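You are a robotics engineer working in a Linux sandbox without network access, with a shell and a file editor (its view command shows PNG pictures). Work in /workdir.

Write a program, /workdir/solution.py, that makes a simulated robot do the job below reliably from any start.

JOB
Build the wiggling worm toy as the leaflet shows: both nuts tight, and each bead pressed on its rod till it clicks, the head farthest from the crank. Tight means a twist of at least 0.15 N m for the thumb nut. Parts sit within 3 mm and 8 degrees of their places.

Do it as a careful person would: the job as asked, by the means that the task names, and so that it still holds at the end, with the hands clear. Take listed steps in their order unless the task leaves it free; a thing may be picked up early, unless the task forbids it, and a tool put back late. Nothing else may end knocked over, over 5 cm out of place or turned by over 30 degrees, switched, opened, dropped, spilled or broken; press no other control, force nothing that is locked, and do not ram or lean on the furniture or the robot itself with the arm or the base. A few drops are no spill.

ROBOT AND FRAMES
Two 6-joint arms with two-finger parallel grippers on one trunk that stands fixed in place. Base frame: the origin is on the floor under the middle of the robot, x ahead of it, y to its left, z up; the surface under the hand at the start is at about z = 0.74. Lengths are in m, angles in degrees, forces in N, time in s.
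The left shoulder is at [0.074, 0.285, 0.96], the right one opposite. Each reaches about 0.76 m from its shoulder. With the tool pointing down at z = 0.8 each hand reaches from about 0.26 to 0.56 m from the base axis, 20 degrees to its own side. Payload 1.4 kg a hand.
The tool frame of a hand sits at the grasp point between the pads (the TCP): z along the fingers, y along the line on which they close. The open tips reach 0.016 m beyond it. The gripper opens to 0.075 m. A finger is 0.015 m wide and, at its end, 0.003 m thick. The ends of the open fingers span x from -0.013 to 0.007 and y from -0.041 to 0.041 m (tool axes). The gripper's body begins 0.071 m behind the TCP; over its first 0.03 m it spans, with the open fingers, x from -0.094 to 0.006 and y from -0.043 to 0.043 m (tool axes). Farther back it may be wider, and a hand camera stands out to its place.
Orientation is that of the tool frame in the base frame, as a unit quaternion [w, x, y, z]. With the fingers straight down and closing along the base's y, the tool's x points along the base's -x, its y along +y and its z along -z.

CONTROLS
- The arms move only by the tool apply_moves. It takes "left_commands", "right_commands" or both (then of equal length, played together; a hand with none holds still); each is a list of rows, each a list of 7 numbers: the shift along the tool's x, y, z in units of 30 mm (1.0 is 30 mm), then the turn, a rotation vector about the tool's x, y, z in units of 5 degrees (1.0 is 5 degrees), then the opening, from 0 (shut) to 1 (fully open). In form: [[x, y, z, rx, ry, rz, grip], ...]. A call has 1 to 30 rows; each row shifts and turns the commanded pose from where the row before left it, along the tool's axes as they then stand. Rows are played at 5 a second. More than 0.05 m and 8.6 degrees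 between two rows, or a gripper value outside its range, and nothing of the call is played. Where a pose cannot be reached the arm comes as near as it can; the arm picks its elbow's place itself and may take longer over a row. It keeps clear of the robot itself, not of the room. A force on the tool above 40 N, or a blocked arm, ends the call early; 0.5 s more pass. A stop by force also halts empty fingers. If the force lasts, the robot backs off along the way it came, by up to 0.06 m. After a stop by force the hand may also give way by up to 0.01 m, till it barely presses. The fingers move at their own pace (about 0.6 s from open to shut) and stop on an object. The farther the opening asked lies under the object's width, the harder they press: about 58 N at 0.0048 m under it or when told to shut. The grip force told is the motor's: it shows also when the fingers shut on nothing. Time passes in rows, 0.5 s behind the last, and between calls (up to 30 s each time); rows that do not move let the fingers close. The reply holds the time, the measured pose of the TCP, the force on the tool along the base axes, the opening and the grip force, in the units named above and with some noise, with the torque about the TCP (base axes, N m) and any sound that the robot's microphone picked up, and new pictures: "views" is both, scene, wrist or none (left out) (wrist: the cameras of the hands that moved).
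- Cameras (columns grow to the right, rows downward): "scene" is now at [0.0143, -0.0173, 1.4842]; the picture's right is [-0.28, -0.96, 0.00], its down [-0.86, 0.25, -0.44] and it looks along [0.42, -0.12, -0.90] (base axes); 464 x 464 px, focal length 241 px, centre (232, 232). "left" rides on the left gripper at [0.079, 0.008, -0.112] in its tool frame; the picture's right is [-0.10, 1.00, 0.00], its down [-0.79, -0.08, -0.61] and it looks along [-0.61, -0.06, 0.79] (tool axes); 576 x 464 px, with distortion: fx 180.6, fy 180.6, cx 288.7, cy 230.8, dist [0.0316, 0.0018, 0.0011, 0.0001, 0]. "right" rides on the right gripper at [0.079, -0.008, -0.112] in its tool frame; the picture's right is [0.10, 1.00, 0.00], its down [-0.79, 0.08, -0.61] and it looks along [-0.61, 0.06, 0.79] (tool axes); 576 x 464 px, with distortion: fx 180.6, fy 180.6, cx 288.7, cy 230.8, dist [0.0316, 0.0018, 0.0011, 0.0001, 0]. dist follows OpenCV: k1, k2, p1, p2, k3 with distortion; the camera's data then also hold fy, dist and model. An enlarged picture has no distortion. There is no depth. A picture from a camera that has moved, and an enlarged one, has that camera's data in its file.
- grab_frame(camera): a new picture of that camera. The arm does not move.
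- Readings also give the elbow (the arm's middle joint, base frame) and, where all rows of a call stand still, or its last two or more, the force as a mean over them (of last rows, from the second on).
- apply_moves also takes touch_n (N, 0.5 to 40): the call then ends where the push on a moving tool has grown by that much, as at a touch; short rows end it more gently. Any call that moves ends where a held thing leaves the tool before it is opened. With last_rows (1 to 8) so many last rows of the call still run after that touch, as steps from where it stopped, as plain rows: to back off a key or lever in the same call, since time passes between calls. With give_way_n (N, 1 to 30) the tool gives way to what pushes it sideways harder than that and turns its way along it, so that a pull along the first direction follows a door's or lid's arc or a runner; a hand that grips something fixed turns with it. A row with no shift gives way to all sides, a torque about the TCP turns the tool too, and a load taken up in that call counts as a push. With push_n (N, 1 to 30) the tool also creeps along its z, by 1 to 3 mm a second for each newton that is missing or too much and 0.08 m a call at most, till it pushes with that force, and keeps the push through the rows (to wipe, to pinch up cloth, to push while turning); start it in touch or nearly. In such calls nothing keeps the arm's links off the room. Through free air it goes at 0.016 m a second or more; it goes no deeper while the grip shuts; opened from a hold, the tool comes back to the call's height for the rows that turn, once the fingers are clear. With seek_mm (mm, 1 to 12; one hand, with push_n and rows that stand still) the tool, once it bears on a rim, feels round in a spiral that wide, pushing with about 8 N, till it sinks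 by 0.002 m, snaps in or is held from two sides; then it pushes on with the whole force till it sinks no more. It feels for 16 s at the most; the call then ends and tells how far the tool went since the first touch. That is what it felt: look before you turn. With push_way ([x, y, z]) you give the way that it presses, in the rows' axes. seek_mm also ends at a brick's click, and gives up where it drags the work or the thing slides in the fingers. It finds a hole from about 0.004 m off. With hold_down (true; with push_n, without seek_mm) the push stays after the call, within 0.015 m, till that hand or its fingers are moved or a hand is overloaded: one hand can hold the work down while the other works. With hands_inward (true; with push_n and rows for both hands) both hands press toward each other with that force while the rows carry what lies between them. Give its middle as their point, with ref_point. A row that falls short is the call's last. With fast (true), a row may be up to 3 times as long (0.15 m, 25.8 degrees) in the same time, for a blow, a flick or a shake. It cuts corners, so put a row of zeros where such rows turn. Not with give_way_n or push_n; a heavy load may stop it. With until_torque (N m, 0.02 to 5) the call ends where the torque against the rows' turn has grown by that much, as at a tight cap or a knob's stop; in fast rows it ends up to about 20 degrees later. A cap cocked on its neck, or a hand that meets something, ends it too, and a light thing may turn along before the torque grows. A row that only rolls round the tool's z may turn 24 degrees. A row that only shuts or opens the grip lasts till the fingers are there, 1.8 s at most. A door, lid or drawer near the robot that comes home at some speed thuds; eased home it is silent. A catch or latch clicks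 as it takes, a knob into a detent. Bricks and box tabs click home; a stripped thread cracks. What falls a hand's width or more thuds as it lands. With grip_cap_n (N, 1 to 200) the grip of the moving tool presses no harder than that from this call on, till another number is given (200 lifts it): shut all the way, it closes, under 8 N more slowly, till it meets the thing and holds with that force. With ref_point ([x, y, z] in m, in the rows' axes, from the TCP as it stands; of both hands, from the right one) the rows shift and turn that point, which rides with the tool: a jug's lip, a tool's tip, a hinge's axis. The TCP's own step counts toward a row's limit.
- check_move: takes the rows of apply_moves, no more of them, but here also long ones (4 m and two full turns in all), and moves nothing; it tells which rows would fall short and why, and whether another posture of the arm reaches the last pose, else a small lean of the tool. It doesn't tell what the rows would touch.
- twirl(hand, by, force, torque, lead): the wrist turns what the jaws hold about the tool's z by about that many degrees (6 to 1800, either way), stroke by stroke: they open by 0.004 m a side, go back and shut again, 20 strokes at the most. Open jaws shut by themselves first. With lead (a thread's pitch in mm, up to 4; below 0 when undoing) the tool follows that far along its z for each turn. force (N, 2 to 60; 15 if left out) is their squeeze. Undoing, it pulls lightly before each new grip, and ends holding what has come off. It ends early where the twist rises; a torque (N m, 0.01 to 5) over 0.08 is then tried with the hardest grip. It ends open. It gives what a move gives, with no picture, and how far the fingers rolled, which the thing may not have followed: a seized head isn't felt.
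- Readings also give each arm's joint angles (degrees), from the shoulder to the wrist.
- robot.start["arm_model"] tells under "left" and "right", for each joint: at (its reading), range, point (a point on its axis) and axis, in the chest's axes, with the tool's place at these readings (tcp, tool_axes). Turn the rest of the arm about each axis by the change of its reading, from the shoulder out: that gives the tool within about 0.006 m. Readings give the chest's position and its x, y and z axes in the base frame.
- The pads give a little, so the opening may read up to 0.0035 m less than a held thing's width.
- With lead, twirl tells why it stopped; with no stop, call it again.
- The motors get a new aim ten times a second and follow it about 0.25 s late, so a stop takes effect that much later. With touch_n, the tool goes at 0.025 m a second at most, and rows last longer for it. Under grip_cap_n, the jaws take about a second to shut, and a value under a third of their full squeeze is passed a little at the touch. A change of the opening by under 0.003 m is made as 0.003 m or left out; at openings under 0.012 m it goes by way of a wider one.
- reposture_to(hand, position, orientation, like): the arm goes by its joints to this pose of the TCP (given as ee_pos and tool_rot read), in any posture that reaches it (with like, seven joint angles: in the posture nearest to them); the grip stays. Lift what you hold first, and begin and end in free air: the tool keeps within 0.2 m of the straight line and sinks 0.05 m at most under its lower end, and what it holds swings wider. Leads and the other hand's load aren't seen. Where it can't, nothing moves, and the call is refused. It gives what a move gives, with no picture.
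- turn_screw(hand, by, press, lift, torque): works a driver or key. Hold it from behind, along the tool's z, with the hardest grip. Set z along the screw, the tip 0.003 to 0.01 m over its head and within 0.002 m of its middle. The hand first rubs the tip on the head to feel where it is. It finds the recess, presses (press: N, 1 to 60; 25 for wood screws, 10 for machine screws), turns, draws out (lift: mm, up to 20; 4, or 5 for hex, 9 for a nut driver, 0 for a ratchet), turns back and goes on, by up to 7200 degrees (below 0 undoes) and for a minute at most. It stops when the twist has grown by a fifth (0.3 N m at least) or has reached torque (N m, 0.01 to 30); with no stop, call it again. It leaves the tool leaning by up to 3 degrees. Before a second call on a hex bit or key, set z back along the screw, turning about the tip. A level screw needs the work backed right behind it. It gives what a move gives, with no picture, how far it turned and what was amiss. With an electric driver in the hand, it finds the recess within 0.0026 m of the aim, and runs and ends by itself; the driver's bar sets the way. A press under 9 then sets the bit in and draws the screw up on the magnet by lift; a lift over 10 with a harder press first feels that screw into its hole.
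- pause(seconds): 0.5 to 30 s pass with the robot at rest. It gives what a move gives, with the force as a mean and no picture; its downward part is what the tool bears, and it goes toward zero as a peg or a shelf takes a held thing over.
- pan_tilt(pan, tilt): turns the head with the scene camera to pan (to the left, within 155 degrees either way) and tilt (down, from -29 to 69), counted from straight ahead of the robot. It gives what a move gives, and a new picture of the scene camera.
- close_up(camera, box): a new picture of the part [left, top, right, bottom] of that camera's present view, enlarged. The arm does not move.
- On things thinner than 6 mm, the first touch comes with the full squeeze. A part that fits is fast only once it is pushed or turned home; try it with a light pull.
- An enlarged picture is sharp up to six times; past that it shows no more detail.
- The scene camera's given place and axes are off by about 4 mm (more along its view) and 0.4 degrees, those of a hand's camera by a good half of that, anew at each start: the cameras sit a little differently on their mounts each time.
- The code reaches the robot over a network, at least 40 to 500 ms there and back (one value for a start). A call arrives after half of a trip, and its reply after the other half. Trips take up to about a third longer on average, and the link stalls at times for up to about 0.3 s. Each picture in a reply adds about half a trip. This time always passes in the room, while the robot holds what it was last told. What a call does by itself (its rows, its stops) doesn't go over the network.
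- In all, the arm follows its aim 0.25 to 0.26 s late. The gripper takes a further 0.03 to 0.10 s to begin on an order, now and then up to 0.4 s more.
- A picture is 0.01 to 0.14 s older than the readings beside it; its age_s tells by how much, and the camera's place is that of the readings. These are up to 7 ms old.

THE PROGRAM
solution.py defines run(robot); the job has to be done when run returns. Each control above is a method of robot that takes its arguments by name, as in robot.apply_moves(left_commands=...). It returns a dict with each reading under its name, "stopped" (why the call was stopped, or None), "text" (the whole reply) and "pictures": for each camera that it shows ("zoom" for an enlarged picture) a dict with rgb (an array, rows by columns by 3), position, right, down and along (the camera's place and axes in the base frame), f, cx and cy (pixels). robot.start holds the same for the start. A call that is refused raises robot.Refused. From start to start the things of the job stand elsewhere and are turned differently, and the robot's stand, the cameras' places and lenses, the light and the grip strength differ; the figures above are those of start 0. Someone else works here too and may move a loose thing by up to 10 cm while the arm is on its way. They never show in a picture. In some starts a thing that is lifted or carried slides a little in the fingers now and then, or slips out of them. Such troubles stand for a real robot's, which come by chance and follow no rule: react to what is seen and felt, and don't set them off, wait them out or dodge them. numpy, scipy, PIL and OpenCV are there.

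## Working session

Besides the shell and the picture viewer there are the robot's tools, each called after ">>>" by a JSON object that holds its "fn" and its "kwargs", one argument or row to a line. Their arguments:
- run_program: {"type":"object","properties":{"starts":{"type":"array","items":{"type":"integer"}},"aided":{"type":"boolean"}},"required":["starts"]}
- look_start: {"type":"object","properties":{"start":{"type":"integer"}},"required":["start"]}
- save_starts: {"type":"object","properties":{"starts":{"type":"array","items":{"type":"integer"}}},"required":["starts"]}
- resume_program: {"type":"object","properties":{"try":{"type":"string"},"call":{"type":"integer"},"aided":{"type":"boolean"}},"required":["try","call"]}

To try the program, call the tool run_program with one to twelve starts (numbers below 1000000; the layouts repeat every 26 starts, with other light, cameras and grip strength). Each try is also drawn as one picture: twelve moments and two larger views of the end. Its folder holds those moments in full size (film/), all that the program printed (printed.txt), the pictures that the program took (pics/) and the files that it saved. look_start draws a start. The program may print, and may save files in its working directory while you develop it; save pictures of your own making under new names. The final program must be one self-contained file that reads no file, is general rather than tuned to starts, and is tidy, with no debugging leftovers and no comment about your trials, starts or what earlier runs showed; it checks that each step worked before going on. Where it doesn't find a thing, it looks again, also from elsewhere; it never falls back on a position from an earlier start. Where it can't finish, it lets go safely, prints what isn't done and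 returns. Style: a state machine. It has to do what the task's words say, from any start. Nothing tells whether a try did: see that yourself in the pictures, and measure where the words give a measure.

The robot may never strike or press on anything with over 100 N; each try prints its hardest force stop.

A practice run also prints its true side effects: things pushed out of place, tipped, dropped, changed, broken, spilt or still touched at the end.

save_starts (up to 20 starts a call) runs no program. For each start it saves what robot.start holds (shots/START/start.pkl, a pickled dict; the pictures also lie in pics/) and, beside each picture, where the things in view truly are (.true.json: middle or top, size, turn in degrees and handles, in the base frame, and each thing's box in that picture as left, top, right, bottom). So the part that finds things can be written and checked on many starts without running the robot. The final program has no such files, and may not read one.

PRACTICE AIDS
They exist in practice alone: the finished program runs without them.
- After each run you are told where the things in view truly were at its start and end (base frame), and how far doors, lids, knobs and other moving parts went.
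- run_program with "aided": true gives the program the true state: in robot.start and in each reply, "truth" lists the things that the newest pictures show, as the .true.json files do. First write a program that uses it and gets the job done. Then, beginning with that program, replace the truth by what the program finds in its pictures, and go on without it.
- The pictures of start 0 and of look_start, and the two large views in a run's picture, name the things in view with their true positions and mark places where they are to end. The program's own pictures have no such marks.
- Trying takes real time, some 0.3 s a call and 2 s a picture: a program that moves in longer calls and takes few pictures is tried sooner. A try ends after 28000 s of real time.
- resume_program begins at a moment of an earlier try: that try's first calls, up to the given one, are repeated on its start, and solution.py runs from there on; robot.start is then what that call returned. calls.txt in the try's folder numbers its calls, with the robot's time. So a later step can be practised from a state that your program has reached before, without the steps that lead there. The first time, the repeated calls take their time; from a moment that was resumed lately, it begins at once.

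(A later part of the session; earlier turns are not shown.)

```bash
cd /workdir && cat src/job.py
```

```text
# ---------------------------------------------------------------- the job
NAMES = {"card": "grass card", "bar": "guide bar", "nut": "thumb nut {}", "rod": "push rod {}",
         "grey": "grey bead on rod {}", "blue": "blue bead on rod {}", "head": "head on rod {}"}
# The points of a part that have to meet their holes, slots or pins.
KEYS = {"card": [mm(0, 118, 0), mm(0, -118, 0)], "bar": [vec(0, y, -BAR_HALF[2]) for y in STUD_Y],
        "nut": [-NUT_HALF * EZ], "rod": [-ROD_HALF * EZ], **{kind: [-BEAD_FLAT * EZ] for kind in BEADS}}
ZOOM = {"card": 0.12, "bar": 0.12, "nut": 0.06, "rod": 0.12, **{kind: 0.06 for kind in BEADS}}
PROUD = {"card": 0.0, "bar": 0.0, "nut": 0.006, "rod": 0.0, **{kind: 0.001 for kind in BEADS}}  # before it is fastened
NOOKS = np.array([mm(x, y, 0) for x in (-140, 75) for y in (-440, -260, -80, 100, 290)] + [mm(200, -330, 0)])
MOST_TRIES, MOST_TROUBLES = 24, 30

State = enum.Enum("State", "SURVEY CALIBRATE CHOOSE SEARCH EXAMINE APPROACH TAKE INSERT SET_DOWN RELEASE "
                           "SCREW TIGHTEN PRESS INSPECT ALIGN FACE RECOVER GIVE_UP DONE")


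class Fitting:
    """The way of a held part down into its place."""

    def __init__(self, arm, bench, place, goal):
        self.arm, self.bench, self.kind, self.place = arm, bench, arm.held.kind, place
        home, self.entry = bench.home(self.kind, place)
        self.spin = Pose(home.R.T @ goal.R)
        self.keys = self.spin.inv() @ np.array(KEYS[self.kind])

    def goal(self):
        return self.bench.home(self.kind, self.place)[0] @ self.spin

    def above(self, height, shift=0 * EZ, yaw=0.0):
        """Pose of the hand that holds the part so high above its first touch."""
        return self.goal().turned(turn(EZ, yaw)).shifted((self.entry + height) * EZ + shift) @ self.arm.in_hand.inv()

    def misses(self):
        return self.arm.load @ self.keys - self.goal() @ self.keys

    def is_in(self, within):
        log("   miss", *self.misses() * 1e3, "entry", self.entry * 1e3)  # DEV
        return self.misses()[:, 2].max() < PROUD[self.kind] + within

    def feel_in(self, offset):
        """Sets the part down lightly, rubs it toward its hole till it sinks, and follows it down."""
        arm, points = self.arm, self.arm.in_hand @ self.keys
        lead, yaw = offset + 0.0005 * unit((arm.chain.base - arm.tool.p) * (1, 1, 0)), 0.0
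        arm.settle(self.above(0.003, lead), 0.002, points, 1)
        arm.look()
        arm.settle(self.above(0.003, lead), 0.0009, points, 3)
        log("   hover", *self.misses() * 1e3)  # DEV
        arm.move(self.above(-0.004, lead), 0.015, free=False)
        rubs = 2 if self.kind in BEADS else 6
        while not self.is_in(0.0012) and rubs > 0:
            misses = self.misses()
            depth = max(self.entry - misses[:, 2].max() - 0.001, 0)
            height = max(-0.004 - 4 * depth, PROUD[self.kind] - self.entry - 0.003)
            if depth > 0.001:
                lead, yaw, rubs = 0 * EZ, 0.0, rubs - 0.5
                arm.move(self.above(height), 0.025, free=False)
                continue
            lead = np.clip(lead - 0.8 * (misses.mean(0) - offset), -0.004, 0.004) * (1, 1, 0)
            if len(misses) > 1:
                yaw = np.clip(yaw - 0.8 * heading(arm.load @ self.goal().inv()), -1.5, 1.5)
            ways = [lead + 0.002 * R[:, 0] for R in ROUND[::4]] + [lead]
            arm.follow([arm.angles(self.above(height, way, yaw)) for way in ways], free=False)
            rubs -= 1
            if rubs % 2:
                arm.look()
        return self.is_in(0.005)


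class Job:
    """The state machine. Each state has a method of its name, which gives the next state."""

    def __init__(self, robot):
        self.arms = [Arm(robot, side) for side in ("left", "right")]
        self.head, self.bench = Head(robot, self.arms), None
        self.todo, self.tries, self.flaws = list(STEPS), collections.Counter(), []
        self.arm, self.part, self.plan, self.stroke = self.arms[0], None, None, None
        self.troubles = (Slipped, Hindered, robot.Refused, np.linalg.LinAlgError)

    def run(self, state=State.SURVEY):
        while state is not State.DONE:
            state = dev_hook(self, state)  # DEV
            try:
                state = getattr(self, state.name.lower())()
            except self.troubles as trouble:
                print(f"{state.name.lower()}: {trouble}")
                log("TROUBLE", repr(trouble))  # DEV
                state = State.DONE if state is State.GIVE_UP else State.RECOVER

    # ---- helpers
    def room(self, *without, margin=0.0):
        return self.bench.room(self.arm.held, *without, margin=margin) if self.bench else Room()

    def try_again(self, what, most):
        self.tries[what] += 1
        return self.tries[what] <= most

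    def step_done(self):
        self.todo.pop(0)
        return State.CHOOSE

    def park(self, *arms):
        for arm in arms:
            if arm.tool.gap(arm.rest)[0] > 0.03:
                arm.travel(self.room(), arm.rest)

    def use(self, arm):
        self.park(*(other for other in self.arms if other is not arm))
        self.arm = arm

    def view_from(self, tools, costs):
        """Brings an open hand to the best of some poses. Tells whether there is one that it can get to."""
        for _ in range(3):
            arm, tool = best_pose(self.arms, self.room(margin=0.007), tools, costs, 0.056, 0.02)
            if arm is None:
                break
            self.use(arm)
            arm.opening = 0.056
            if arm.route(self.room(), tool) is not None:
                arm.travel(self.room(), tool)
                return True
            costs = np.where(np.linalg.norm(tools.R - tool.R, axis=(1, 2)) < 0.6, np.inf, costs)
        return False

    def toy_view(self):
        return self.head.zoom(self.bench.toy @ mm(0, 0, 70), 0.35)

    def watch_toy(self):
        """Views from the working hand and from the head, by which the hand and the toy are followed."""
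        views = [self.arm.look(), self.toy_view()]
        if self.arm.held:
            self.arm.held.pose = self.arm.load
        if not self.bench.track_toy(views):
            rough = rough_toy(self.head.zoom(self.bench.site.p, 0.8))
            if rough:
                self.bench.track_toy(views, rough)
        return views

    def measure_load(self, views):
        """Measures how the held part sits in the fingers."""
        arm, part = self.arm, self.arm.held
        long = part.kind in ("card", "bar")
        views = views + [arm.zoom(arm.tool @ PAD if long else arm.load.p, ZOOM[part.kind])]
        part.pose = arm.load
        fit = self.bench.fit(views, part.kind, arm.load, FINE, mm(1, 0.7, 1), (1, 3, 1 if long else 4), arm.tool.R)
        slid = self.bench.fit(views, part.kind, arm.load, WIDE, mm(6, 1, 6), (1, 8, 2), arm.tool.R)
        log("   in hand", fit.x[:3] * 1e3, np.degrees(fit.x[3:6]) if len(fit.x) > 4 else "", fit.x[-1], fit.share, fit.count, slid.share)  # DEV
        fit = slid if slid.share > max(fit.share + 0.1, 0.5) else fit
        dbg("hand_" + part.kind, views, fit, pose=fit.pose, tool=arm.tool, toy=self.bench.toy)  # DEV
        if fit.share > 0.35:
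            part.pose, arm.in_hand = fit.pose, arm.tool.inv() @ fit.pose

    def let_go(self):
        """Opens the fingers a little and lifts them off the part."""
        arm = self.arm
        if arm.held:
            arm.held.pose, arm.held = arm.load, None
        arm.grip(min(arm.width + 0.008, JAWS))
        arm.move(backed(arm.tool, LIFT), 0.05)

    def still_lies(self, views):
        """Whether the chosen part lies where it was seen. If it is gone, it is looked for round about."""
        bench, part, before = self.bench, self.part, self.part.pose
        if bench.confirm(views, part):
            return before.gap(part.pose)[0] < 0.008 and angle(before.R[:, 2], part.pose.R[:, 2]) < 8
        bench.parts.remove(part)
        bench.update(views[:1], [part.kind], before.p, 0.13)
        bench.empty_spots.append(before.p)
        return False

    def sits(self, part):
        """Looks at a fitted part, and tells whether it is at its place."""
        bench, views = self.bench, self.watch_toy()
        if part.kind not in ("card", "bar"):
            views.append(self.arm.zoom(part.pose.p + 0.02 * (part.kind == "rod") * EZ, ZOOM[part.kind]))
        return bench.confirm(views, part) and bench.is_home(part, PROUD[part.kind])

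    def arrived(self, kind, place):
        """Looks whether a part has got to its place, and notes it there if so."""
        bench = self.bench
        if kind == "bar":
            self.watch_toy()
        toy, part = bench.toy, Part(kind, bench.home(kind, place)[0].shifted(PROUD[kind] * EZ), place)
        bench.parts.append(part)
        if not self.sits(part) or (kind == "bar" and toy.gap(bench.toy)[0] > 0.004):
            bench.parts.remove(part)
        elif kind == "bar":
            part.pose = bench.home(kind, place)[0]
        return part in bench.parts

    # ---- finding the work
    def survey(self):
        """Finds the toy's frame, the mat's grid and the parts from the head."""
        head = self.head
        self.park(*self.arms)
        for pan, tilt in ((0, 57), (-15, 62), (15, 62), (0, 45), (-35, 50), (35, 50)):
            head.turn(pan, tilt)
            along = head.pose.R[:, 2]
            whole = head.zoom(head.pose.p + along * (MAT_Z - head.pose.p[2]) / along[2], 0.9)
            toy = rough_toy(whole)
            if toy is None:
                continue
            views = [head.zoom(toy @ vec(x, y, 0), 0.36) for x in (-0.11, 0.1) for y in (-0.3, -0.06, 0.18)]
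            mat = head.locate(views, find_mat(views, toy.p))
            toy = mat and rough_toy(head.place(whole))
            fit = toy and Bench(toy).fit(views, "frame", toy, np.r_[mm(10, 8), ROUGH], mm(10, 10, 0), (0, 0, 3))
            if fit and fit.share > 0.3:
                break
        else:
            raise Hindered("the toy's frame is nowhere to be seen")
        self.bench = Bench(fit.pose)
        for arm in self.arms:
            arm.mat = mat
        self.bench.update(views, NAMES)
        for part in self.bench.parts:
            part.maybe_tipped &= bool(self.bench.floor_under(part.pose.p, 0.003) < MAT_Z)
        log("site", fit.pose.p * 1e3, heading(fit.pose), fit.share, self.bench.missing())  # DEV
        dbg("survey", views, toy=fit.pose, pts=[p.pose.p for p in self.bench.parts])  # DEV
        return State.CALIBRATE

    def calibrate(self):
        """Lets each hand see the mat from a few poses, to learn how its readings are off."""
        for arm in self.arms:
            sign = arm.chain.sign
            for y, z, yaw, pitch in ((-170, 200, 0, 15), (-100, 150, 60, 25), (-30, 140, 20, 35),
                                     (-60, 190, 40, 10), (-120, 170, 25, 25)):
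                if not arm.is_calibrated:
                    self.use(arm)
                    arm.travel(self.room(), self.bench.site @ Pose(tool_axes(sign * yaw, pitch), mm(-75, sign * y, z)))
                    arm.look()
                    if arm.fingers_seen < 0.6:
                        arm.find_fingers()
            if not arm.is_calibrated:
                raise Hindered(f"the {arm.side} hand doesn't see the mat or its fingers")
        return State.SEARCH if self.bench.missing() else State.CHOOSE

    def choose(self):
        """Picks the next step, the part for it and the grip."""
        if not self.todo:
            return State.INSPECT
        arms, bench, (kind, place) = self.arms, self.bench, self.todo[0]
        if not self.try_again((kind, place), MOST_TRIES):
            return State.GIVE_UP
        if self.part and self.part not in bench.parts and self.part.kind in bench.missing():
            return State.SEARCH
        self.part, loose = bench.fitted(kind, place), bench.loose(kind)
        if self.part:
            return State.SCREW if kind == "nut" else State.PRESS if kind in BEADS else self.step_done()
        plans = {part: best_plan(arms, bench, part, place) for part in loose if bench.is_ready(part)}
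        if kind in ROUND_KINDS and not any(plans.values()):
            plans = {part: best_rest(arms, bench, part, place) for part in loose if not part.maybe_tipped}
        if any(plans.values()):
            self.part, self.plan = min((pair for pair in plans.items() if pair[1]), key=lambda pair: pair[1].cost)
            return State.APPROACH
        self.part = next((part for part in loose if part.maybe_tipped), None)
        return State.EXAMINE if self.part else State.SEARCH

    def search(self):
        """Looks for missing parts: at the next step's place, from the head, then with the hands, first where
        one was last seen. If none is missing but none can be taken, it looks for the loose ones anew."""
        bench, (kind, place) = self.bench, self.todo[0]
        if not self.try_again(("search", kind, place), 6):
            return State.GIVE_UP
        near, self.part = self.part.pose.p if self.part else bench.site @ NOOKS[1], None
        if not bench.missing():
            bench.parts = [part for part in bench.parts if part.place is not None or part.kind not in ROUND_KINDS + (kind,)]
        elif kind in bench.missing() and self.tries["insert", kind, place]:
            if self.view_from(*all_round(bench.home(kind, place)[0].p + 0.08 * EZ, 25)) and self.arrived(kind, place):
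                return State.CHOOSE
        self.park(*self.arms)
        views = [self.head.zoom(bench.site @ vec(x, y, 0), 0.34) for x in (-0.11, 0.12) for y in (-0.42, -0.2, 0.02, 0.24)]
        bench.update(views, bench.missing())
        dbg("search", views, toy=bench.toy, pts=[p.pose.p for p in bench.parts])  # DEV
        spots = list(bench.site @ NOOKS)
        while spots and bench.missing():
            near = spots.pop(int(np.argmin([norm(spot - near) for spot in spots])))
            if self.view_from(*all_round(near + 0.16 * EZ, 10)):
                view = self.arm.look()
                bench.update([view], bench.missing())
                dbg("sweep", view, toy=bench.toy, pts=[p.pose.p for p in bench.parts])  # DEV
        if bench.missing():
            bench.empty_spots.clear()
        log("   missing", bench.missing())  # DEV
        return State.CHOOSE

    def examine(self):
        """Looks at a bead from several sides till its hole shows. If it doesn't, the bead stands on it."""
        bench, bead = self.bench, self.part
        tools, costs = all_round(bead.pose.p + 0.01 * EZ, 36, mm(-22, 0, 44))
        eyes = tools @ self.arm.mount.p - bead.pose.p
        eyes /= np.linalg.norm(eyes, axis=1, keepdims=True)
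        ways, pose = spread_ways(300)[40:], None
        for _ in range(4):
            news = np.sum(eyes @ ways.T > 0.35, 1)
            if pose or not self.view_from(tools, np.where(news > 5, 0.3 * costs - 5 * news / (news.max() + 1), np.inf)):
                break
            views = [self.arm.look(), self.arm.zoom(bead.pose.p, ZOOM[bead.kind])]
< truncated lines 298-334 >
...       if part.kind in ("card", "bar") and not self.still_lies([view]):
            arm.move(backed(plan.tool, LIFT))
            return State.CHOOSE
        arm.settle(plan.tool, 0.001, tries=3)
        arm.grip(0)
        log("   gripped", arm.width * 1e3, (arm.tool.p - plan.tool.p) * 1e3, arm.reply[arm.side + "_gripper_force"])  # DEV
        if abs(arm.width + 0.0007 - plan.width) > 0.001 + 0.1 * plan.width:
            self.let_go()
            raise Hindered("the fingers missed the part")
        in_hand = arm.tool.inv() @ plan.tool @ plan.in_hand
        arm.held, arm.in_hand = part, Pose(plan.in_hand.R, in_hand.p * (1, 0, 1))
        arm.move(plan.tool.shifted(LIFT * EZ), 0.04)
        self.measure_load([arm.look()])
        return State.INSERT if plan.is_home else State.SET_DOWN

    def insert(self):
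        """Carries the part to its place and feels it in."""
        arm, bench, (kind, place) = self.arm, self.bench, self.todo[0]
        self.tries["insert", kind, place] += 1
        as_held = Grips(stacked([arm.tool]), stacked([arm.in_hand]), self.plan.width, vec(0))
        plan = best_way_home(arm, self.room(), bench, self.part, place, as_held) or self.plan
        fitting = Fitting(arm, bench, place, plan.goal)
        rod = bench.fitted("rod", place) if kind in BEADS else None
        afar = [self.head.zoom(rod.pose.p, 0.2)] if rod else []
        arm.travel(self.room(), fitting.above(STAND_OFF[kind]))
        arm.sounds = ""
        for offset in 0.001 * np.array([0 * EX, 0 * EX, -EX, 0 * EX, EX, EY, -EY]):
            views = self.watch_toy()
            self.measure_load(views)
            if rod:
                bench.confirm((afar or views[1:]) + [views[0], arm.zoom(rod.pose @ (0.03 * EZ), 0.09)], rod)
            afar = []
            if fitting.feel_in(offset):
                self.measure_load(self.watch_toy())
                if fitting.is_in(0.003) and np.abs(fitting.misses()[:, :2]).max() < (0.008 if rod else 0.005):
                    return State.RELEASE
            arm.move(fitting.above(STAND_OFF[kind], fitting.misses().mean(0) * (1, 1, 0)), 0.04)
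        raise Hindered("the part doesn't go in")

    def release(self):
        """Lets go of the part and sees whether it sits at its place."""
        self.let_go()
        self.bench.parts.remove(self.part)
        if not self.arrived(*self.todo[0]):
            raise Hindered("the part isn't seen at its place")
        return self.step_done() if self.part.kind in BEADS and self.arm.heard_snap else State.CHOOSE

    def set_down(self):
        """Lays the part on a free spot, or back where it was taken."""
        arm, plan = self.arm, self.plan
        there = plan.tool @ plan.in_hand if plan.is_home else plan.goal
        arm.travel(self.room(), (there @ arm.in_hand.inv()).shifted(LIFT * EZ))
        self.measure_load([arm.look()])
        tool = there @ arm.in_hand.inv()
        for _ in range(5):
            arm.settle(tool.shifted((0.004 if self.part.kind in ROUND_KINDS else 0.026) * EZ), 0.0015, tries=2)
            arm.look()
            arm.move(tool.shifted(-0.002 * EZ), 0.015, free=False)
            log("   down", (arm.load.p - there.p) * 1e3)  # DEV
            if arm.load.p[2] < there.p[2] + 0.005:
                self.let_go()
                self.part.maybe_tipped = self.part.kind in BEADS and not (self.part.hole_seen and there.R[2, 2] > 0.97)
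                if self.part.kind in ROUND_KINDS:
                    self.part.pose = Pose(swing(there.R[:, 2], EZ) @ there.R, vec(*self.part.pose.p[:2], there.p[2]))
                return State.CHOOSE
        raise Hindered("the part can't be set down")

    # ---- fastening it
    def reach_round(self, part, point, width, span):
        """Brings open fingers round a fitted part, at the upper end of a stroke that turns it."""
        self.stroke = best_stroke(self.arms, self.room(part), point, width, span)
        if self.stroke is None:
            raise Hindered("no hand can turn the part")
        log("   stroke", self.stroke.arm.side, self.stroke[1:])  # DEV
        self.use(self.stroke.arm)
        self.arm.opening = width
        self.arm.travel(self.room(), backed(self.stroke.pose(point, self.stroke.high), LIFT))

    def slack(self):
        """How far the nut stands above the bar."""
        return self.part.pose.p[2] - self.bench.home("nut", self.part.place)[0].p[2]

    def nut_grip(self):
        return self.bench.home("nut", self.part.place)[0].p + (self.slack() + 0.003) * EZ

    def screw(self):
        """Runs a nut down its stud with a light grip."""
        nut, width = self.part, THICKNESS["nut"] + 0.011
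        self.reach_round(nut, self.nut_grip(), width, 120)
        arm, stroke = self.arm, self.stroke
        self.sits(nut)
        arm.move(stroke.pose(self.nut_grip(), stroke.high), 0.04)
        fresh = abs(self.slack() - PROUD["nut"]) < 0.001
        left = 360 * PROUD["nut"] / LEAD - 45 if fresh else 360 * (self.slack() - 0.0007) / LEAD
        for k in range(80):
            end = max(stroke.low, stroke.high - left)
            if stroke.high - end < 20:
                return State.TIGHTEN
            arm.grip(0, 6)
            free = stroke.sweep(self.nut_grip(), stroke.high, end, free=False, until_torque=0.15)
            arm.grip(width)
            nut.pose = nut.pose.shifted((end - stroke.high) / 360 * LEAD * EZ)
            if k % 3 == 0 or left < 400 or not free:
                self.sits(nut)
            left = np.clip(left - (stroke.high - end), *(360 * (self.slack() + vec(-0.001, 0.0007)) / LEAD))
            log("   stroke left", left, "slack", self.slack() * 1e3, free)  # DEV
            stroke.sweep(self.nut_grip(), end, stroke.high)
            left = left if free or self.slack() > 0.001 else 0
        raise Hindered("the nut doesn't run down")

    def tighten(self):
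        """Turns the nut on with a hard grip, bearing down on it, till the twist is well over what is asked."""
        arm, bench, stroke = self.arm, self.bench, self.stroke
        for _ in range(10):
            arm.look()
            arm.settle(stroke.pose(self.nut_grip(), stroke.high))
            arm.grip(0)
            self.watch_toy()
            yaw, twists, first = stroke.high, [0.0] * 3, heading(bench.toy)
            while yaw > stroke.low:
                yaw -= 8 if np.mean(twists[-2:]) < 0.11 else 3
                arm.push([stroke.pose(self.nut_grip(), yaw)], 4.0, wait=5)
                twists.append((arm.moment + np.cross(arm.tool.p - self.nut_grip(), arm.force))[2])
                bench.track_toy([self.toy_view()])
                dragged = wrap(first - heading(bench.toy))
                log("   twist", yaw, twists[-1], "dragged", dragged, "lag", np.degrees(rotvec(arm.aim.R @ arm.chain.pose(arm.q + arm.strive).R.T))[2])  # DEV
                if np.mean(twists[-2:]) > 0.3 or dragged > 1.0:
                    self.let_go()
                    if self.sits(self.part) and np.mean(sorted(twists)[-2:]) > 0.22 and self.slack() < 0.0015:
                        return self.step_done()
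                    raise Hindered("the nut isn't tight yet")
            arm.grip(THICKNESS["nut"] + 0.011)
            self.sits(self.part)
            stroke.sweep(self.nut_grip(), yaw, stroke.high)
        raise Hindered("the nut doesn't get tight")

    def bear_on(self, bead, forces, enough):
        """Bears down on a bead with one force after the other till a test says that it is enough.
        Tells whether the bead is at its place afterwards."""
        bench = self.bench
        crown = np.sqrt(BEAD_R ** 2 - STRADDLE ** 2 / 4) * EZ
        tools, costs = all_round(bead.pose.p + crown, 16, CORNER)
        costs = np.where(tools.R[:, 2, 0] < -0.1, costs + 1 + tools.R[:, :, 0] @ bench.toy.R[:, 0], np.inf)
        arm, tool = best_pose(self.arms, self.room(bead), tools, costs, STRADDLE, LIFT)
        if arm is None:
            raise Hindered("no hand can press the bead")
        self.use(arm)
        log("   press", arm.side, arm.angles(tool).round(), "pitch", np.degrees(np.arcsin(-tool.R[2, :2])))  # DEV
        arm.opening, arm.sounds, before = STRADDLE, "", bead.pose.p
        arm.travel(self.room(), tool.shifted(0.015 * EZ))
        self.sits(bead)
        tool = tool.shifted(bead.pose.p - before)
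        arm.settle(tool.shifted(0.004 * EZ), 0.0012, [CORNER], 3)
        arm.move(tool.shifted(-0.001 * EZ), 0.015, free=False)
        for force in forces:
            arm.push([tool.shifted((arm.tool.p - tool.p) * EZ)] * 2, force, CORNER, 1)
            if enough() or norm(arm.tool @ CORNER - tool @ CORNER) > 0.02:
                break
        log("   pressed", force, (arm.tool @ CORNER - tool @ CORNER) * 1e3, arm.force, arm.sounds)  # DEV
        arm.push([tool.shifted((arm.tool.p - tool.p) * EZ)] * 4, 0, CORNER, 1)
        arm.move(tool.shifted(0.02 * EZ), 0.04)
        bench.track_cams(self.watch_toy())
        return self.sits(bead)

    def press(self):
        """Presses a bead on its rod, harder and harder, till it clicks."""
        if not self.bear_on(self.part, (4, *range(8, 35, 2)), lambda: self.arm.heard_snap) and not self.arm.heard_snap:
            self.bench.parts.remove(self.part)
            raise Hindered("the bead isn't on its rod")
        if not self.arm.heard_snap:
            if self.try_again(("press", self.part.place), 2):
                raise Hindered("the bead doesn't click")
            self.flaws.append(f"no click was heard from the bead on rod {self.part.place + 1}")
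        return self.step_done()

    # ---- ending
    def inspect(self):
        """With the hands clear, sees whether all parts sit, the camshaft stands as it did and the head looks ahead."""
        bench = self.bench
        self.park(*self.arms)
        views = [self.head.zoom(bench.toy @ mm(0, y, 90), 0.24) for y in (-70, 70)]
        bench.track_toy(views)
        doubtful = [step for step in STEPS if not (bench.confirm(views, bench.fitted(*step)) and bench.is_home(bench.fitted(*step)))]
        face = pose_by_eyes(views[1], bench.fitted("head", 0).pose.p)
        self.gaze = heading(bench.toy.inv() @ face) if face else 180
        log("   inspect", doubtful, "phase", bench.phase, "face", self.gaze, "sway", vec(*(norm((bench.toy.inv() @ p.pose.p)[:2] - (0, ROD_Y[p.place])) * 1e3 for p in bench.parts if p.kind in BEADS and p.place is not None)), "toy", (bench.site.inv() @ bench.toy).p * 1e3, heading(bench.site.inv() @ bench.toy))  # DEV
        dbg("inspect", views, toy=bench.toy, pts=[p.pose.p for p in bench.parts])  # DEV
        if abs(bench.phase) > 12 and self.try_again("align", 8):
            return State.ALIGN
        if abs(self.gaze) > 4.5 and self.try_again("face", 3):
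            return State.FACE
        if abs(self.gaze) > 8:
            self.flaws.append("the head isn't seen to look ahead")
        for kind, place in doubtful:
            part = bench.fitted(kind, place)
            if not (self.view_from(*all_round(part.pose.p * (1, 1, 0) + vec(-0.03, 0, MAT_Z + 0.18), 25)) and self.sits(part)):
                self.flaws.append(f"the {NAMES[kind].format(place + 1)} isn't seen at its place")
        self.park(*self.arms)
        print("Not sure to be done: " + "; ".join(self.flaws) if self.flaws else "The toy is built.")
        return State.DONE

    def align(self):
        """Turns the camshaft back, where pressing has turned it, by bearing on a bead whose cam stands aside."""
        bench, side = self.bench, np.sign(self.bench.phase)
        sixths = max(int((abs(bench.phase) - 12) // 60), 0)

        def enough():
            bench.track_cams([self.arm.look(), self.toy_view()])
            return wrap(side * bench.phase - 60 * sixths) < 7

        self.bear_on(next(part for part in bench.parts if part.kind in BEADS and part.place == 3 + side * (1 - sixths)),
                     (4, *range(8, 30)), enough)
        return State.INSPECT

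    def face(self):
        """Turns the head with its rod, stroke by stroke, till the eyes look ahead."""
        bench, head, width = self.bench, self.bench.fitted("head", 0), 2 * BEAD_R + 0.008
        self.reach_round(head, head.pose.p, width, 60)
        arm, stroke, span = self.arm, self.stroke, self.stroke.high - self.stroke.low
        for _ in range(24):
            views = self.watch_toy() + [arm.zoom(head.pose.p, ZOOM["head"])]
            bench.confirm(views, head)
            face = pose_by_eyes(views[2], head.pose.p)
            self.gaze = heading(bench.toy.inv() @ face) if face else self.gaze
            log("   face", bool(face), self.gaze)  # DEV
            if abs(self.gaze) < 2.5:
                break
            start, end = (stroke.low + stroke.high + np.clip(self.gaze, -span, span) * vec(1, -1)) / 2
            self.gaze += end - start
            arm.move(backed(stroke.pose(head.pose.p, start), LIFT))
            arm.settle(stroke.pose(head.pose.p, start), 0.0012, tries=3)
            arm.grip(0, 15)
            stroke.sweep(head.pose.p, start, end, free=False)
            arm.grip(width)
            arm.move(backed(stroke.pose(head.pose.p, end), LIFT))
        return State.INSPECT

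    def recover(self):
        """After a slip or a hindrance: frees the hand and takes up the work again."""
        arm = self.arm
        if not self.try_again("troubles", MOST_TROUBLES):
            return State.GIVE_UP
        if not self.bench or not all(hand.is_calibrated for hand in self.arms):
            return State.SURVEY if self.try_again("survey", 2) else State.GIVE_UP
        if self.plan and self.part:
            self.part.bad_grips.append(self.plan.tool.R)
        if arm.has_lost_load:
            log("   slipped at", self.bench.toy.inv() @ arm.load.p * 1e3)  # DEV
            arm.held.pose = arm.load
            self.bench.parts.remove(arm.held)
            arm.held = None
            dbg("slipped", [arm.look(), self.toy_view()], toy=self.bench.toy, pose=self.part.pose)  # DEV
        if not arm.held:
            return State.CHOOSE
        self.part.hole_seen = False
        return State.SET_DOWN if self.try_again(("set down", *self.todo[0]), 4) else State.GIVE_UP

    def give_up(self):
        """Tells what isn't done, lowers a held part on to what is under it and draws the hands back."""
        print("Not done:", ", ".join(NAMES[kind].format(place + 1) for kind, place in self.todo) or "the last check")
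        arm = self.arm
        if arm.held and not arm.has_lost_load:
            way = stacked(arm.tool.shifted(-drop * EZ) for drop in np.arange(0, 0.4, 0.002))
            gaps = arm.clearance(self.room(), way, arm.width, moved_balls(arm.in_hand, arm.held.balls()))
            arm.move(way[np.argmax(gaps < 0.001)], 0.04, free=False)
            self.let_go()
        arm.held = None
        self.park(*self.arms)
        return State.DONE


def run(robot):
    if dev_run(robot):  # DEV
        return  # DEV
    Job(robot).run()
```

```bash
cd /workdir && sed -n 296,336p src/job.py; cat src/arm.py
```

```text
                break
            views = [self.arm.look(), self.arm.zoom(bead.pose.p, ZOOM[bead.kind])]
            fit = bench.fit(views[1:], bead.kind, bead.pose, WIDE, 0.004)
            if fit.share < 0.42 and not self.still_lies(views):
                return State.CHOOSE
            dbg("examine", views[1], fit, pose=fit.pose, toy=bench.toy)  # DEV
            pose = pose_by_hole(views[1], fit.pose.p)
            ways = ways[~shown(views[1], bead.pose.p, ways, 0.35)]
        bead.pose, bead.maybe_tipped, bead.hole_seen = Pose(pose and pose.R, bead.pose.p), False, bool(pose)
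        log("   tilt", angle(bead.pose.R[:, 2], EZ), "unseen", len(ways))  # DEV
        return State.CHOOSE

    # ---- fitting a part
    def approach(self):
        """Brings the open hand over the part and checks that it still lies there, with nothing new beside it."""
        plan, part, bench = self.plan, self.part, self.bench
        self.use(plan.arm)
        log("   plan", plan.arm.side, plan.cost, "at", bench.toy.inv() @ part.pose.p * 1e3, plan.arm.angles(plan.tool).round(), "pitch", np.degrees(np.arcsin(-plan.tool.R[2, :2])), "" if plan.is_home else (bench.site.inv() @ plan.goal.p * 1e3, round(angle(plan.goal.R[:, 2], EZ))))  # DEV
        self.arm.opening = plan.width + 0.026
        self.arm.travel(self.room(), backed(plan.tool, LIFT))
        views, before, known = [self.arm.look(), self.arm.zoom(plan.tool @ PAD, ZOOM[part.kind])], part.pose, len(bench.parts)
        if not self.still_lies(views):
            return State.CHOOSE
        tipped = part.kind in BEADS and pose_by_hole(views[1], part.pose.p)
        bench.update(views[:1], ROUND_KINDS, plan.tool.p, 0.07)
        if len(bench.parts) > known or (tipped and angle(tipped.R[:, 2], before.R[:, 2]) > 8):
            part.pose = tipped or part.pose
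            return State.CHOOSE
        self.plan = plan._replace(tool=part.pose @ before.inv() @ plan.tool)
        return State.TAKE

    def take(self):
        """Grips the part and lifts it."""
        arm, plan, part = self.arm, self.plan, self.part
        arm.opening = plan.width + 0.012
        arm.settle(backed(plan.tool, 0.02), 0.002, tries=2)
        arm.move(backed(plan.tool, 0.004), 0.04)
        view = arm.look()
        if part.kind in ("card", "bar") and not self.still_lies([view]):
            arm.move(backed(plan.tool, LIFT))
            return State.CHOOSE


# ---------------------------------------------------------------- an arm
JAWS = 0.075
PAD, CORNER = mm(0, 0, 9.5), mm(6.5, 0, 16)  # middle of the fingertips' pads and their front corner in the tool's axes
# A finger's edges and the balls that fill it, with y counted from its pad; then the balls of the rest of the hand.
FINGER_BACK = np.array([(6.5, 2.73, 15), (6.5, 7.39, -11), (6.5, 16.23, -32)]) / 1000
FINGER_FACE = np.array([(6.5, 0, 16), (-5, 0.07, 16), (-13, -0.18, 6.6), (-30, 0.87, -11.5)]) / 1000
FINGER_BALLS = np.array([(4.7, 1.3, 14.2, 1.9), (-3.5, 1.3, 14.2, 1.9), (4, 1.8, 7, 2.6), (-3, 1.8, 7, 2.6),
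                         (-10, 1.8, 6, 2.6), (3, 2.7, -2, 3.5), (-7, 2.7, -2, 3.5), (-18, 2.7, -3, 3.5),
                         (2, 3.5, -12, 5), (-11, 3.5, -12, 5), (-26, 3.5, -13, 5), (0, 6, -25, 8), (-18, 6, -25, 8),
                         (-38, 5, -24, 8), (-3, 9, -43, 12), (-26, 9, -43, 12), (-52, 6, -37, 12), (-76, 4, -45, 13),
                         (-8, 6, -63, 15), (-42, 6, -63, 15), (-76, 4, -63, 15)]) / 1000
HAND_BALLS = np.array([(x, y, -90, 27) for x in (-16, -44, -72) for y in (-21, 21)]
                      + [(-44, 0, -125, 38), (-44, 0, -166, 42), (25, 0, -125, 16), (55, 0, -125, 16),
                         (86, -8, -121, 24), (86, 8, -121, 24)]) / 1000


def finger_outline(width):
    rows = [edge(a, b, n) for line, counts in ((FINGER_BACK, (12, 12)), (FINGER_FACE, (5, 6, 12)))
            for a, b, n in zip(line, line[1:], counts)] + [edge(mm(6.5, 0.5, 16), mm(6.5, 2.1, 16), 4)]
    rows = np.vstack(rows) + np.r_[width / 2 * EY, 0, 0, 0]
    return np.vstack([rows, rows * (1, -1, 1, 1, -1, 1)])


def hand_balls(width):
    finger = FINGER_BALLS + (0, width / 2, 0, 0)
    return np.vstack([finger, finger * (1, -1, 1, 1), HAND_BALLS])


def eased(n):
    return 0.5 - 0.5 * np.cos(np.pi * np.arange(1, n + 1) / n)


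class Slipped(Exception):
    """The held part has left the fingers."""


class Hindered(Exception):
    """A step can't go on as planned."""


class Arm:
    """An arm, moved by where its hand truly is. The motors' readings are off by joint offsets, by sag under
    the arm's weight and by play; a Kalman filter learns these from what the hand's camera sees of the mat."""
    LAG = vec(0.15, 0.27, 0.19, 0.16, 0.18, 0.2)  # degrees by which friction makes each joint trail its aim
    PLAY = vec(0.12, 0.1, 0.1, 0.15, 0.15, 0.2)
    PRIOR = np.r_[PLAY, [3.0] * 6, 0.2, 0.2, 1.0, 1.0, 0.008, 0.008, 0.002]
    STIFFNESS = vec(80, 80, 80, 10, 10, 10)
    MASSES = (1.47, 0.98, 0.47, 0.4, 0.6)

    def __init__(self, robot, side):
        self.robot, self.side = robot, side
        self.chain, self.camera = Chain(side), Camera(robot, side)
        self.errors, self.doubt = np.zeros(len(self.PRIOR)), np.diag(self.PRIOR ** 2)
        self.read(robot.start)
        self.aim, self.lag, self.strive, self.opening = self.chain.pose(self.q), np.zeros(6), np.zeros(6), JAWS
        self.told_mount = self.mount = self.aim.inv() @ self.camera.first.told
        self.mat, self.fixes, self.fixed_at, self.fingers_seen = None, 0, self.q, 0.0
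        self.held, self.in_hand, self.sounds = None, None, ""
        self.rest = Pose(tool_axes(-15 * self.chain.sign, 20), (0.28, -0.36 * self.chain.sign, 1.10))

    # ---- where the hand is
    def read(self, reply):
        w, x, y, z = reply[self.side + "_tool_rot"]
        self.q = self.chain.solve(Pose(Rotation.from_quat([x, y, z, w]).as_matrix(), reply[self.side + "_ee_pos"]))[0]
        self.force = vec(*reply.get(self.side + "_mean force", reply[self.side + "_wrist_force"]))
        self.moment = vec(*reply[self.side + "_moment"])
        self.width = reply[self.side + "_gripper_width"]
        self.reply = reply

    def error_terms(self, q):
        """How the filter's angle errors add to the joint angles in a posture."""
        points, axes, tool = self.chain.joints(q)
        middles = np.vstack([(points[1:5] + points[2:6]) / 2, tool @ mm(-44, 0, -90)])
        levers = (middles[None] - points[:, None]) * np.triu(np.ones((6, 6)))[:, 1:, None]
        moment = np.tensordot(levers, self.MASSES, (1, 0))
        torque = 9.81 * (axes[:, 1] * moment[:, 0] - axes[:, 0] * moment[:, 1])
        return np.hstack([np.eye(6), np.eye(6), np.diag(torque)[:, 1:5]])

    def true_pose(self, q):
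        return self.chain.pose(q + self.error_terms(q) @ self.errors[:-3]).shifted(self.errors[-3:])

    def angles(self, T):
        """The readings at which the hand truly has a pose."""
        q = true = self.chain.solve(T.shifted(-self.errors[-3:]))[0]
        for _ in range(2):
            q = true - self.error_terms(q) @ self.errors[:-3]
        return q

    @property
    def tool(self):
        return self.true_pose(self.q)

    @property
    def load(self):
        """Pose of the held part."""
        return self.tool @ self.in_hand

    @property
    def is_calibrated(self):
        return self.fixes >= 3 and self.fingers_seen > 0.45

    @property
    def has_lost_load(self):
        return bool(self.held) and self.width < 0.45 * THICKNESS[self.held.kind]

    @property
    def heard_snap(self):
        return "snap" in self.sounds or "click" in self.sounds

    def picture(self, way, focal):
        view = self.camera.view(way, focal)
        self.q = self.chain.solve(view.told @ self.told_mount.inv())[0]
        view.pose = self.mount
        finger = np.vstack([FINGER_BACK, FINGER_FACE, mm(6.5, 0, -60), mm(6.5, 22, -60), mm(-70, 0, -40)])
        for piece in ((0, 1, 3, 4, 5), (1, 2, 5, 6, 7, 8, 9)):
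            for s in (1, -1):
                view.block((finger[list(piece)] + self.width / 2 * EY) * (1, s, 1))
        view.pose = self.tool @ self.mount
        return view

    def zoom(self, point, size):
        """An enlarged picture that shows about size (m) round a point."""
        way = (self.tool @ self.mount).inv() @ point
        return self.picture(way, self.camera.first.h * max(way[2], 0.05) / size)

    def look(self):
        """A wide picture, with which the hand's pose is corrected if it shows enough of the mat."""
        view = self.picture(vec(0, -0.52, 1), 320)
        fade = np.r_[[0.7 * np.exp(-norm(self.q - self.fixed_at) / 20)] * 6, np.ones(len(self.PRIOR) - 6)]
        self.errors, self.fixed_at = self.errors * fade, self.q
        self.doubt = self.doubt * np.outer(fade, fade) + np.diag((1 - fade ** 2) * self.PRIOR ** 2)
        guess = self.tool @ self.mount
        found = fit_grid([view], self.mat, guess, *((0.02, 8.0) if self.fixes < 3 else (0.008, 3.0)))
        view.located = found is not None and (self.fixes < 3 or guess.gap(found[0])[0] < 0.015)
        if view.located:
            pose, info = found
            points, axes, _ = self.chain.joints(self.q)
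            J = np.radians(np.vstack([np.cross(axes, guess.p - points).T, axes.T]))
            H = np.c_[J @ self.error_terms(self.q), np.eye(6, 3)]
            noise = 1.5 * np.linalg.inv(info) + np.diag([0.00008 ** 2] * 3 + [0.0003 ** 2] * 3)
            gain = self.doubt @ H.T @ np.linalg.inv(H @ self.doubt @ H.T + noise)
            before = self.tool  # DEV
            self.errors = self.errors + gain @ np.r_[pose.p - guess.p, rotvec(pose.R @ guess.R.T)]
            guess = self.tool @ self.mount
            if self.fixes < 3:
                self.errors = self.errors + gain @ np.r_[pose.p - guess.p, rotvec(pose.R @ guess.R.T)]
            self.doubt = self.doubt - gain @ H @ self.doubt
            self.fixes += 1
            log("   look", self.side, (self.tool.p - before.p) * 1e3, np.degrees(rotvec(self.tool.R @ before.R.T)), vec(*fit_grid.last))  # DEV
        else:  # DEV
            log("   look", self.side, "no grid", found and guess.gap(found[0]))  # DEV
        view.pose = self.tool @ self.mount
        return view

    def find_fingers(self):
        """Corrects the camera's place on the hand by where it sees the fingertips."""
        views = []
        for width in (0.022, 0.06):
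            self.grip(width)
            views.append(self.picture(vec(0, 0.07, 1), 650))
            views[-1].pose, views[-1].width = self.told_mount, self.width

        def shape(x, view):
            rows = finger_outline(view.width) + np.r_[x, 0, 0, 0]
            return rows, np.ones(len(rows), bool)

        def dark(view):
            on = [(0.0065, s * (view.width / 2 + 0.006), z) for s in (-1, 1) for z in mm(-20, -25, -30)]
            return (view.val < 1.35 * np.median(view.sample(view.project(on), view.val)) + 0.03) & (view.sat < 0.33)

        fit = max((Fit(views, shape, y * EY, [0.01] * 3, mm(4, 3, 2, 1, 0.5, 0.3), dark) for y in mm(-4, 0, 4)),
                  key=lambda f: f.share)
        log("fingers", self.side, fit.x * 1e3, fit.share)  # DEV
        if fit.share > max(self.fingers_seen, 0.45):
            self.mount, self.fingers_seen = self.told_mount.shifted(-fit.x), fit.share

    # ---- what the arm can do
    def strain(self, T):
        """How awkward poses are for the arm: 0 at best, infinite where they are out of reach."""
        q, spare = self.chain.solve(T.shifted(-self.errors[-3:]))
        q = q - self.errors[6:12]
        margin = np.minimum(q - self.chain.LOW, self.chain.HIGH - q).min(-1)
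        cost = 4 / np.maximum(margin, 2) + ((q[..., 4] - 90) / 70) ** 2 + (q[..., 5] / 130) ** 2
        aloft = np.min((T @ HAND_BALLS[:, :3])[..., 2] - HAND_BALLS[:, 3], -1) > TABLE_Z
        return np.where((spare > 0.002) & (margin > 2) & aloft, cost + 0.003 / np.maximum(spare, 0.002), np.inf)

    def clearance(self, room, T, width, load=np.empty((0, 4))):
        """Least gaps between the room and the arm at poses, with balls that it carries (tool axes)."""
        hand = moved_balls(T, np.vstack([hand_balls(width), load]))
        return room.clearance(np.concatenate([hand, self.chain.forearm(self.chain.solve(T)[0])], 1))

    def effort(self, room, T, width, rise):
        """How awkward and how cramped it is to come down to poses from a rise above them."""
        cost, gap = (self.strain(T) + self.strain(T.shifted(rise * EZ))) / 2, np.full(len(T.p), 0.02)
        for h in (0, 0.003, rise / 2, rise):
            live = np.isfinite(cost) & (gap > 0.002)
            gap[live] = np.minimum(gap[live], self.clearance(room, T[live].shifted(h * EZ), width) + 0.002 * (h == 0))
        return np.where(gap > 0.002, cost + 0.003 / np.maximum(gap, 0.002) - 0.15, np.inf)

    def bulk(self):
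        """Balls that fill the arm as it stands."""
        points = self.chain.joints(self.q)[0]
        links = np.vstack([np.linspace(a, b, 8) for a, b in zip(points[1:4], points[2:5])])
        return np.vstack([moved_balls(self.tool, hand_balls(self.width)), np.c_[links, np.full(len(links), 0.045)]])

    # ---- moving
    def send(self, aims, **options):
        """Plays one row for each aim. Tells whether all were played."""
        for first in range(0, len(aims), 30):
            rows = []
            for aim in aims[first:first + 30]:
                step, self.aim = self.aim.inv() @ aim, aim
                rows.append([*map(float, step.p / 0.03), *map(float, np.degrees(rotvec(step.R)) / 5),
                             float(np.clip(self.opening / JAWS, 0, 1))])
            self.read(self.robot.apply_moves(**{self.side + "_commands": rows}, **options))
            self.sounds += str(self.reply.get("heard", ""))
            stopped = self.reply["stopped"] or "out of reach" in self.reply["text"]
            if stopped:
                self.aim, self.lag, self.strive = self.chain.pose(self.q), np.zeros(6), np.zeros(6)
            if self.has_lost_load:
                raise Slipped("the part has slipped from the fingers")
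            if stopped:
                return False
        return True

    def follow(self, postures, free=True, wait=1, strive=np.zeros(6), **options):
        """Goes through joint angles, each aimed at so that friction brings the joints to rest on them, and
        by strive beyond. In free air, where the arm comes to rest also tells where the motors' aim is."""
        aims, last, before = [], self.q, self.strive
        for k, q in enumerate(postures):
            self.lag, last = np.clip(self.lag + 1.5 * (q - last), -self.LAG, self.LAG), q
            self.strive = before + (strive - before) * min((k + 1) / min(len(postures), 4), 1)
            start, aim = aims[-1] if aims else self.aim, self.chain.pose(q + self.lag + self.strive)
            n = int(max(vec(*start.gap(aim)) / (0.048, 8.3))) + 1
            aims += [start.towards(aim, (i + 1) / n) for i in range(n)]
        played = self.send(aims + aims[-1:] * wait, **options)
        if played and free:
            seen = self.chain.pose(self.q + self.lag)
            self.aim = self.aim.towards(seen, min(0.45 + self.aim.gap(seen)[0] / 0.008, 1))
        return played

    def move(self, T, speed=0.06, **options):
        """Goes straight to a pose."""
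        start = self.tool
        n = int(max(vec(*start.gap(T)) / (0.2 * speed, 4))) + 1
        return self.follow([self.angles(start.towards(T, (k + 1) / n)) for k in range(n)], **options)

    def settle(self, T, within=0.0009, points=(PAD,), tries=4):
        """Corrects the hand's pose till some points (tool axes) are close to where they belong."""
        for _ in range(tries):
            miss = (self.tool @ points - T @ points) * (1, 1, 0.5)
            if np.linalg.norm(miss, axis=1).max() < within:
                return
            self.move(T)

    def push(self, poses, force, point=PAD, wait=2, **options):
        """Goes through poses, aiming beyond them by as much as the soft joints need to bear down with a
        force at a point (tool axes)."""
        postures = [self.angles(T) for T in poses]
        torque = self.chain.jacobian(postures[-1]).T @ np.r_[-force * EZ, np.cross(poses[-1].R @ point, -force * EZ)]
        return self.follow(postures, False, wait, np.degrees(torque / self.STIFFNESS), **options)

    def route(self, room, T):
        """Joint angles along a clear way to a pose, or None: straight, or by two raised poses on the way."""
        width = self.width if self.held else max(self.width, self.opening)
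        load = moved_balls(self.in_hand, self.held.balls()) if self.held else np.empty((0, 4))
        ends, last = stacked([self.tool, T]), self.angles(T)
        at_ends = self.clearance(room, ends, width, load) - 0.0015

        def raised(share, part, height):
            low = self.true_pose(self.q + share * (last - self.q))
            high, inward = low.shifted(part * max(height - low.p[2], 0) * EZ), unit((self.chain.base - low.p) * (1, 1, 0))
            near = stacked(high.shifted(d * inward) for d in np.arange(0, 0.2, 0.005))
            reached = np.isfinite(self.strain(near))
            return self.angles(near[np.argmax(reached)] if reached.any() else low)

        slants = ((0, 0), (0.25, 0), (0, 0.25), (0.25, 0.25))
        for margin, rise, (up, down) in itertools.product((0.009, 0.003), np.arange(0, 0.3, 0.025), slants):
            height, parts = ends.p[:, 2].min() + rise, (0.33, 0.67, 1)
            stops = np.array([self.q] + [raised(up * t, t, height) for t in parts]
                             + [raised(1 - down * t, t, height) for t in parts[::-1]] + [last])
            dense = np.vstack([np.linspace(a, b, 2 + int(norm(b - a) / 10)) for a, b in zip(stops, stops[1:])])
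            poses = [self.chain.pose(q) for q in dense]
            rows = np.cumsum([0] + [max(vec(*a.gap(b)) / (0.024, 5.2)) + 1e-6 for a, b in zip(poses, poses[1:])])

            def along(parts):
                return np.array([np.interp(parts * rows[-1], rows, column) for column in dense.T]).T

            way = stacked(self.true_pose(q) for q in along(np.linspace(0, 1, int(3 * rows[-1]) + 3)))
            need = np.min(at_ends + 0.1 * np.linalg.norm(way.p[:, None] - ends.p, axis=2), 1, initial=margin)
            if np.all(self.clearance(room, way, width, load) > need):
                return along(eased(int(rows[-1]) + 3))
        return None

    def travel(self, room, T):
        """Goes to a pose by a clear way."""
        for _ in range(2):
            way = self.route(room, T)
            if way is None:
                log("   NO ROUTE", self.side, self.tool.p, T.p)  # DEV
                break
            if self.follow(way, wait=2) and self.tool.gap(T)[0] < 0.015:
                return
        raise Hindered(f"the {self.side} arm can't get where it has to")

    def grip(self, width, force=200):
        self.opening = width
        self.send([self.aim] * 2, grip_cap_n=force)


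class Head:
    """The scene camera. Its pose is corrected by the mat's grid."""

    def __init__(self, robot, arms):
        self.robot, self.arms, self.camera, self.pose = robot, arms, Camera(robot, "scene"), None

    def turn(self, pan, tilt):
        self.pose = View(self.robot.pan_tilt(pan=float(pan), tilt=float(tilt))["pictures"]["scene"]).told

    def zoom(self, point, size):
        way = self.pose.inv() @ point
        return self.place(self.camera.view(way, self.camera.first.h * way[2] / size))

    def locate(self, views, mat):
        """Fits the camera to the mat's grid, sharing the mismatch between the two. Gives the mat's pose, or None."""
        found = fit_grid(views, mat, self.pose, 0.01, 0.5)
        if found is None:
            return None
        shift, along = self.pose.p - found[0].p, found[0].R[:, 2]
        shift = (shift - 0.8 * along * shift[2] / along[2]) * (1, 1, 0)
        self.pose = found[0].shifted(shift)
        for view in views:
            self.place(view)
        return mat.shifted(shift)

    def place(self, view):
        """Gives a view the camera's pose and marks what the robot hides in it."""
        view.pose = self.pose
        view.blocked[:] = 0
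        view.block([(x, y, TRUNK[0][1][2]) for x in (0, TRUNK[0][1][0]) for y in (-0.44, 0.44)])
        balls = np.vstack([arm.bulk() for arm in self.arms])
        balls = balls[(self.pose.inv() @ balls[:, :3])[:, 2] > 0.1]
        for (u, v), r in zip(view.project(balls[:, :3]), view.scale(balls[:, :3]) * (balls[:, 3] + 0.003)):
            cv2.circle(view.blocked, (int(u), int(v)), int(r), 1.0, -1)
        return view
```

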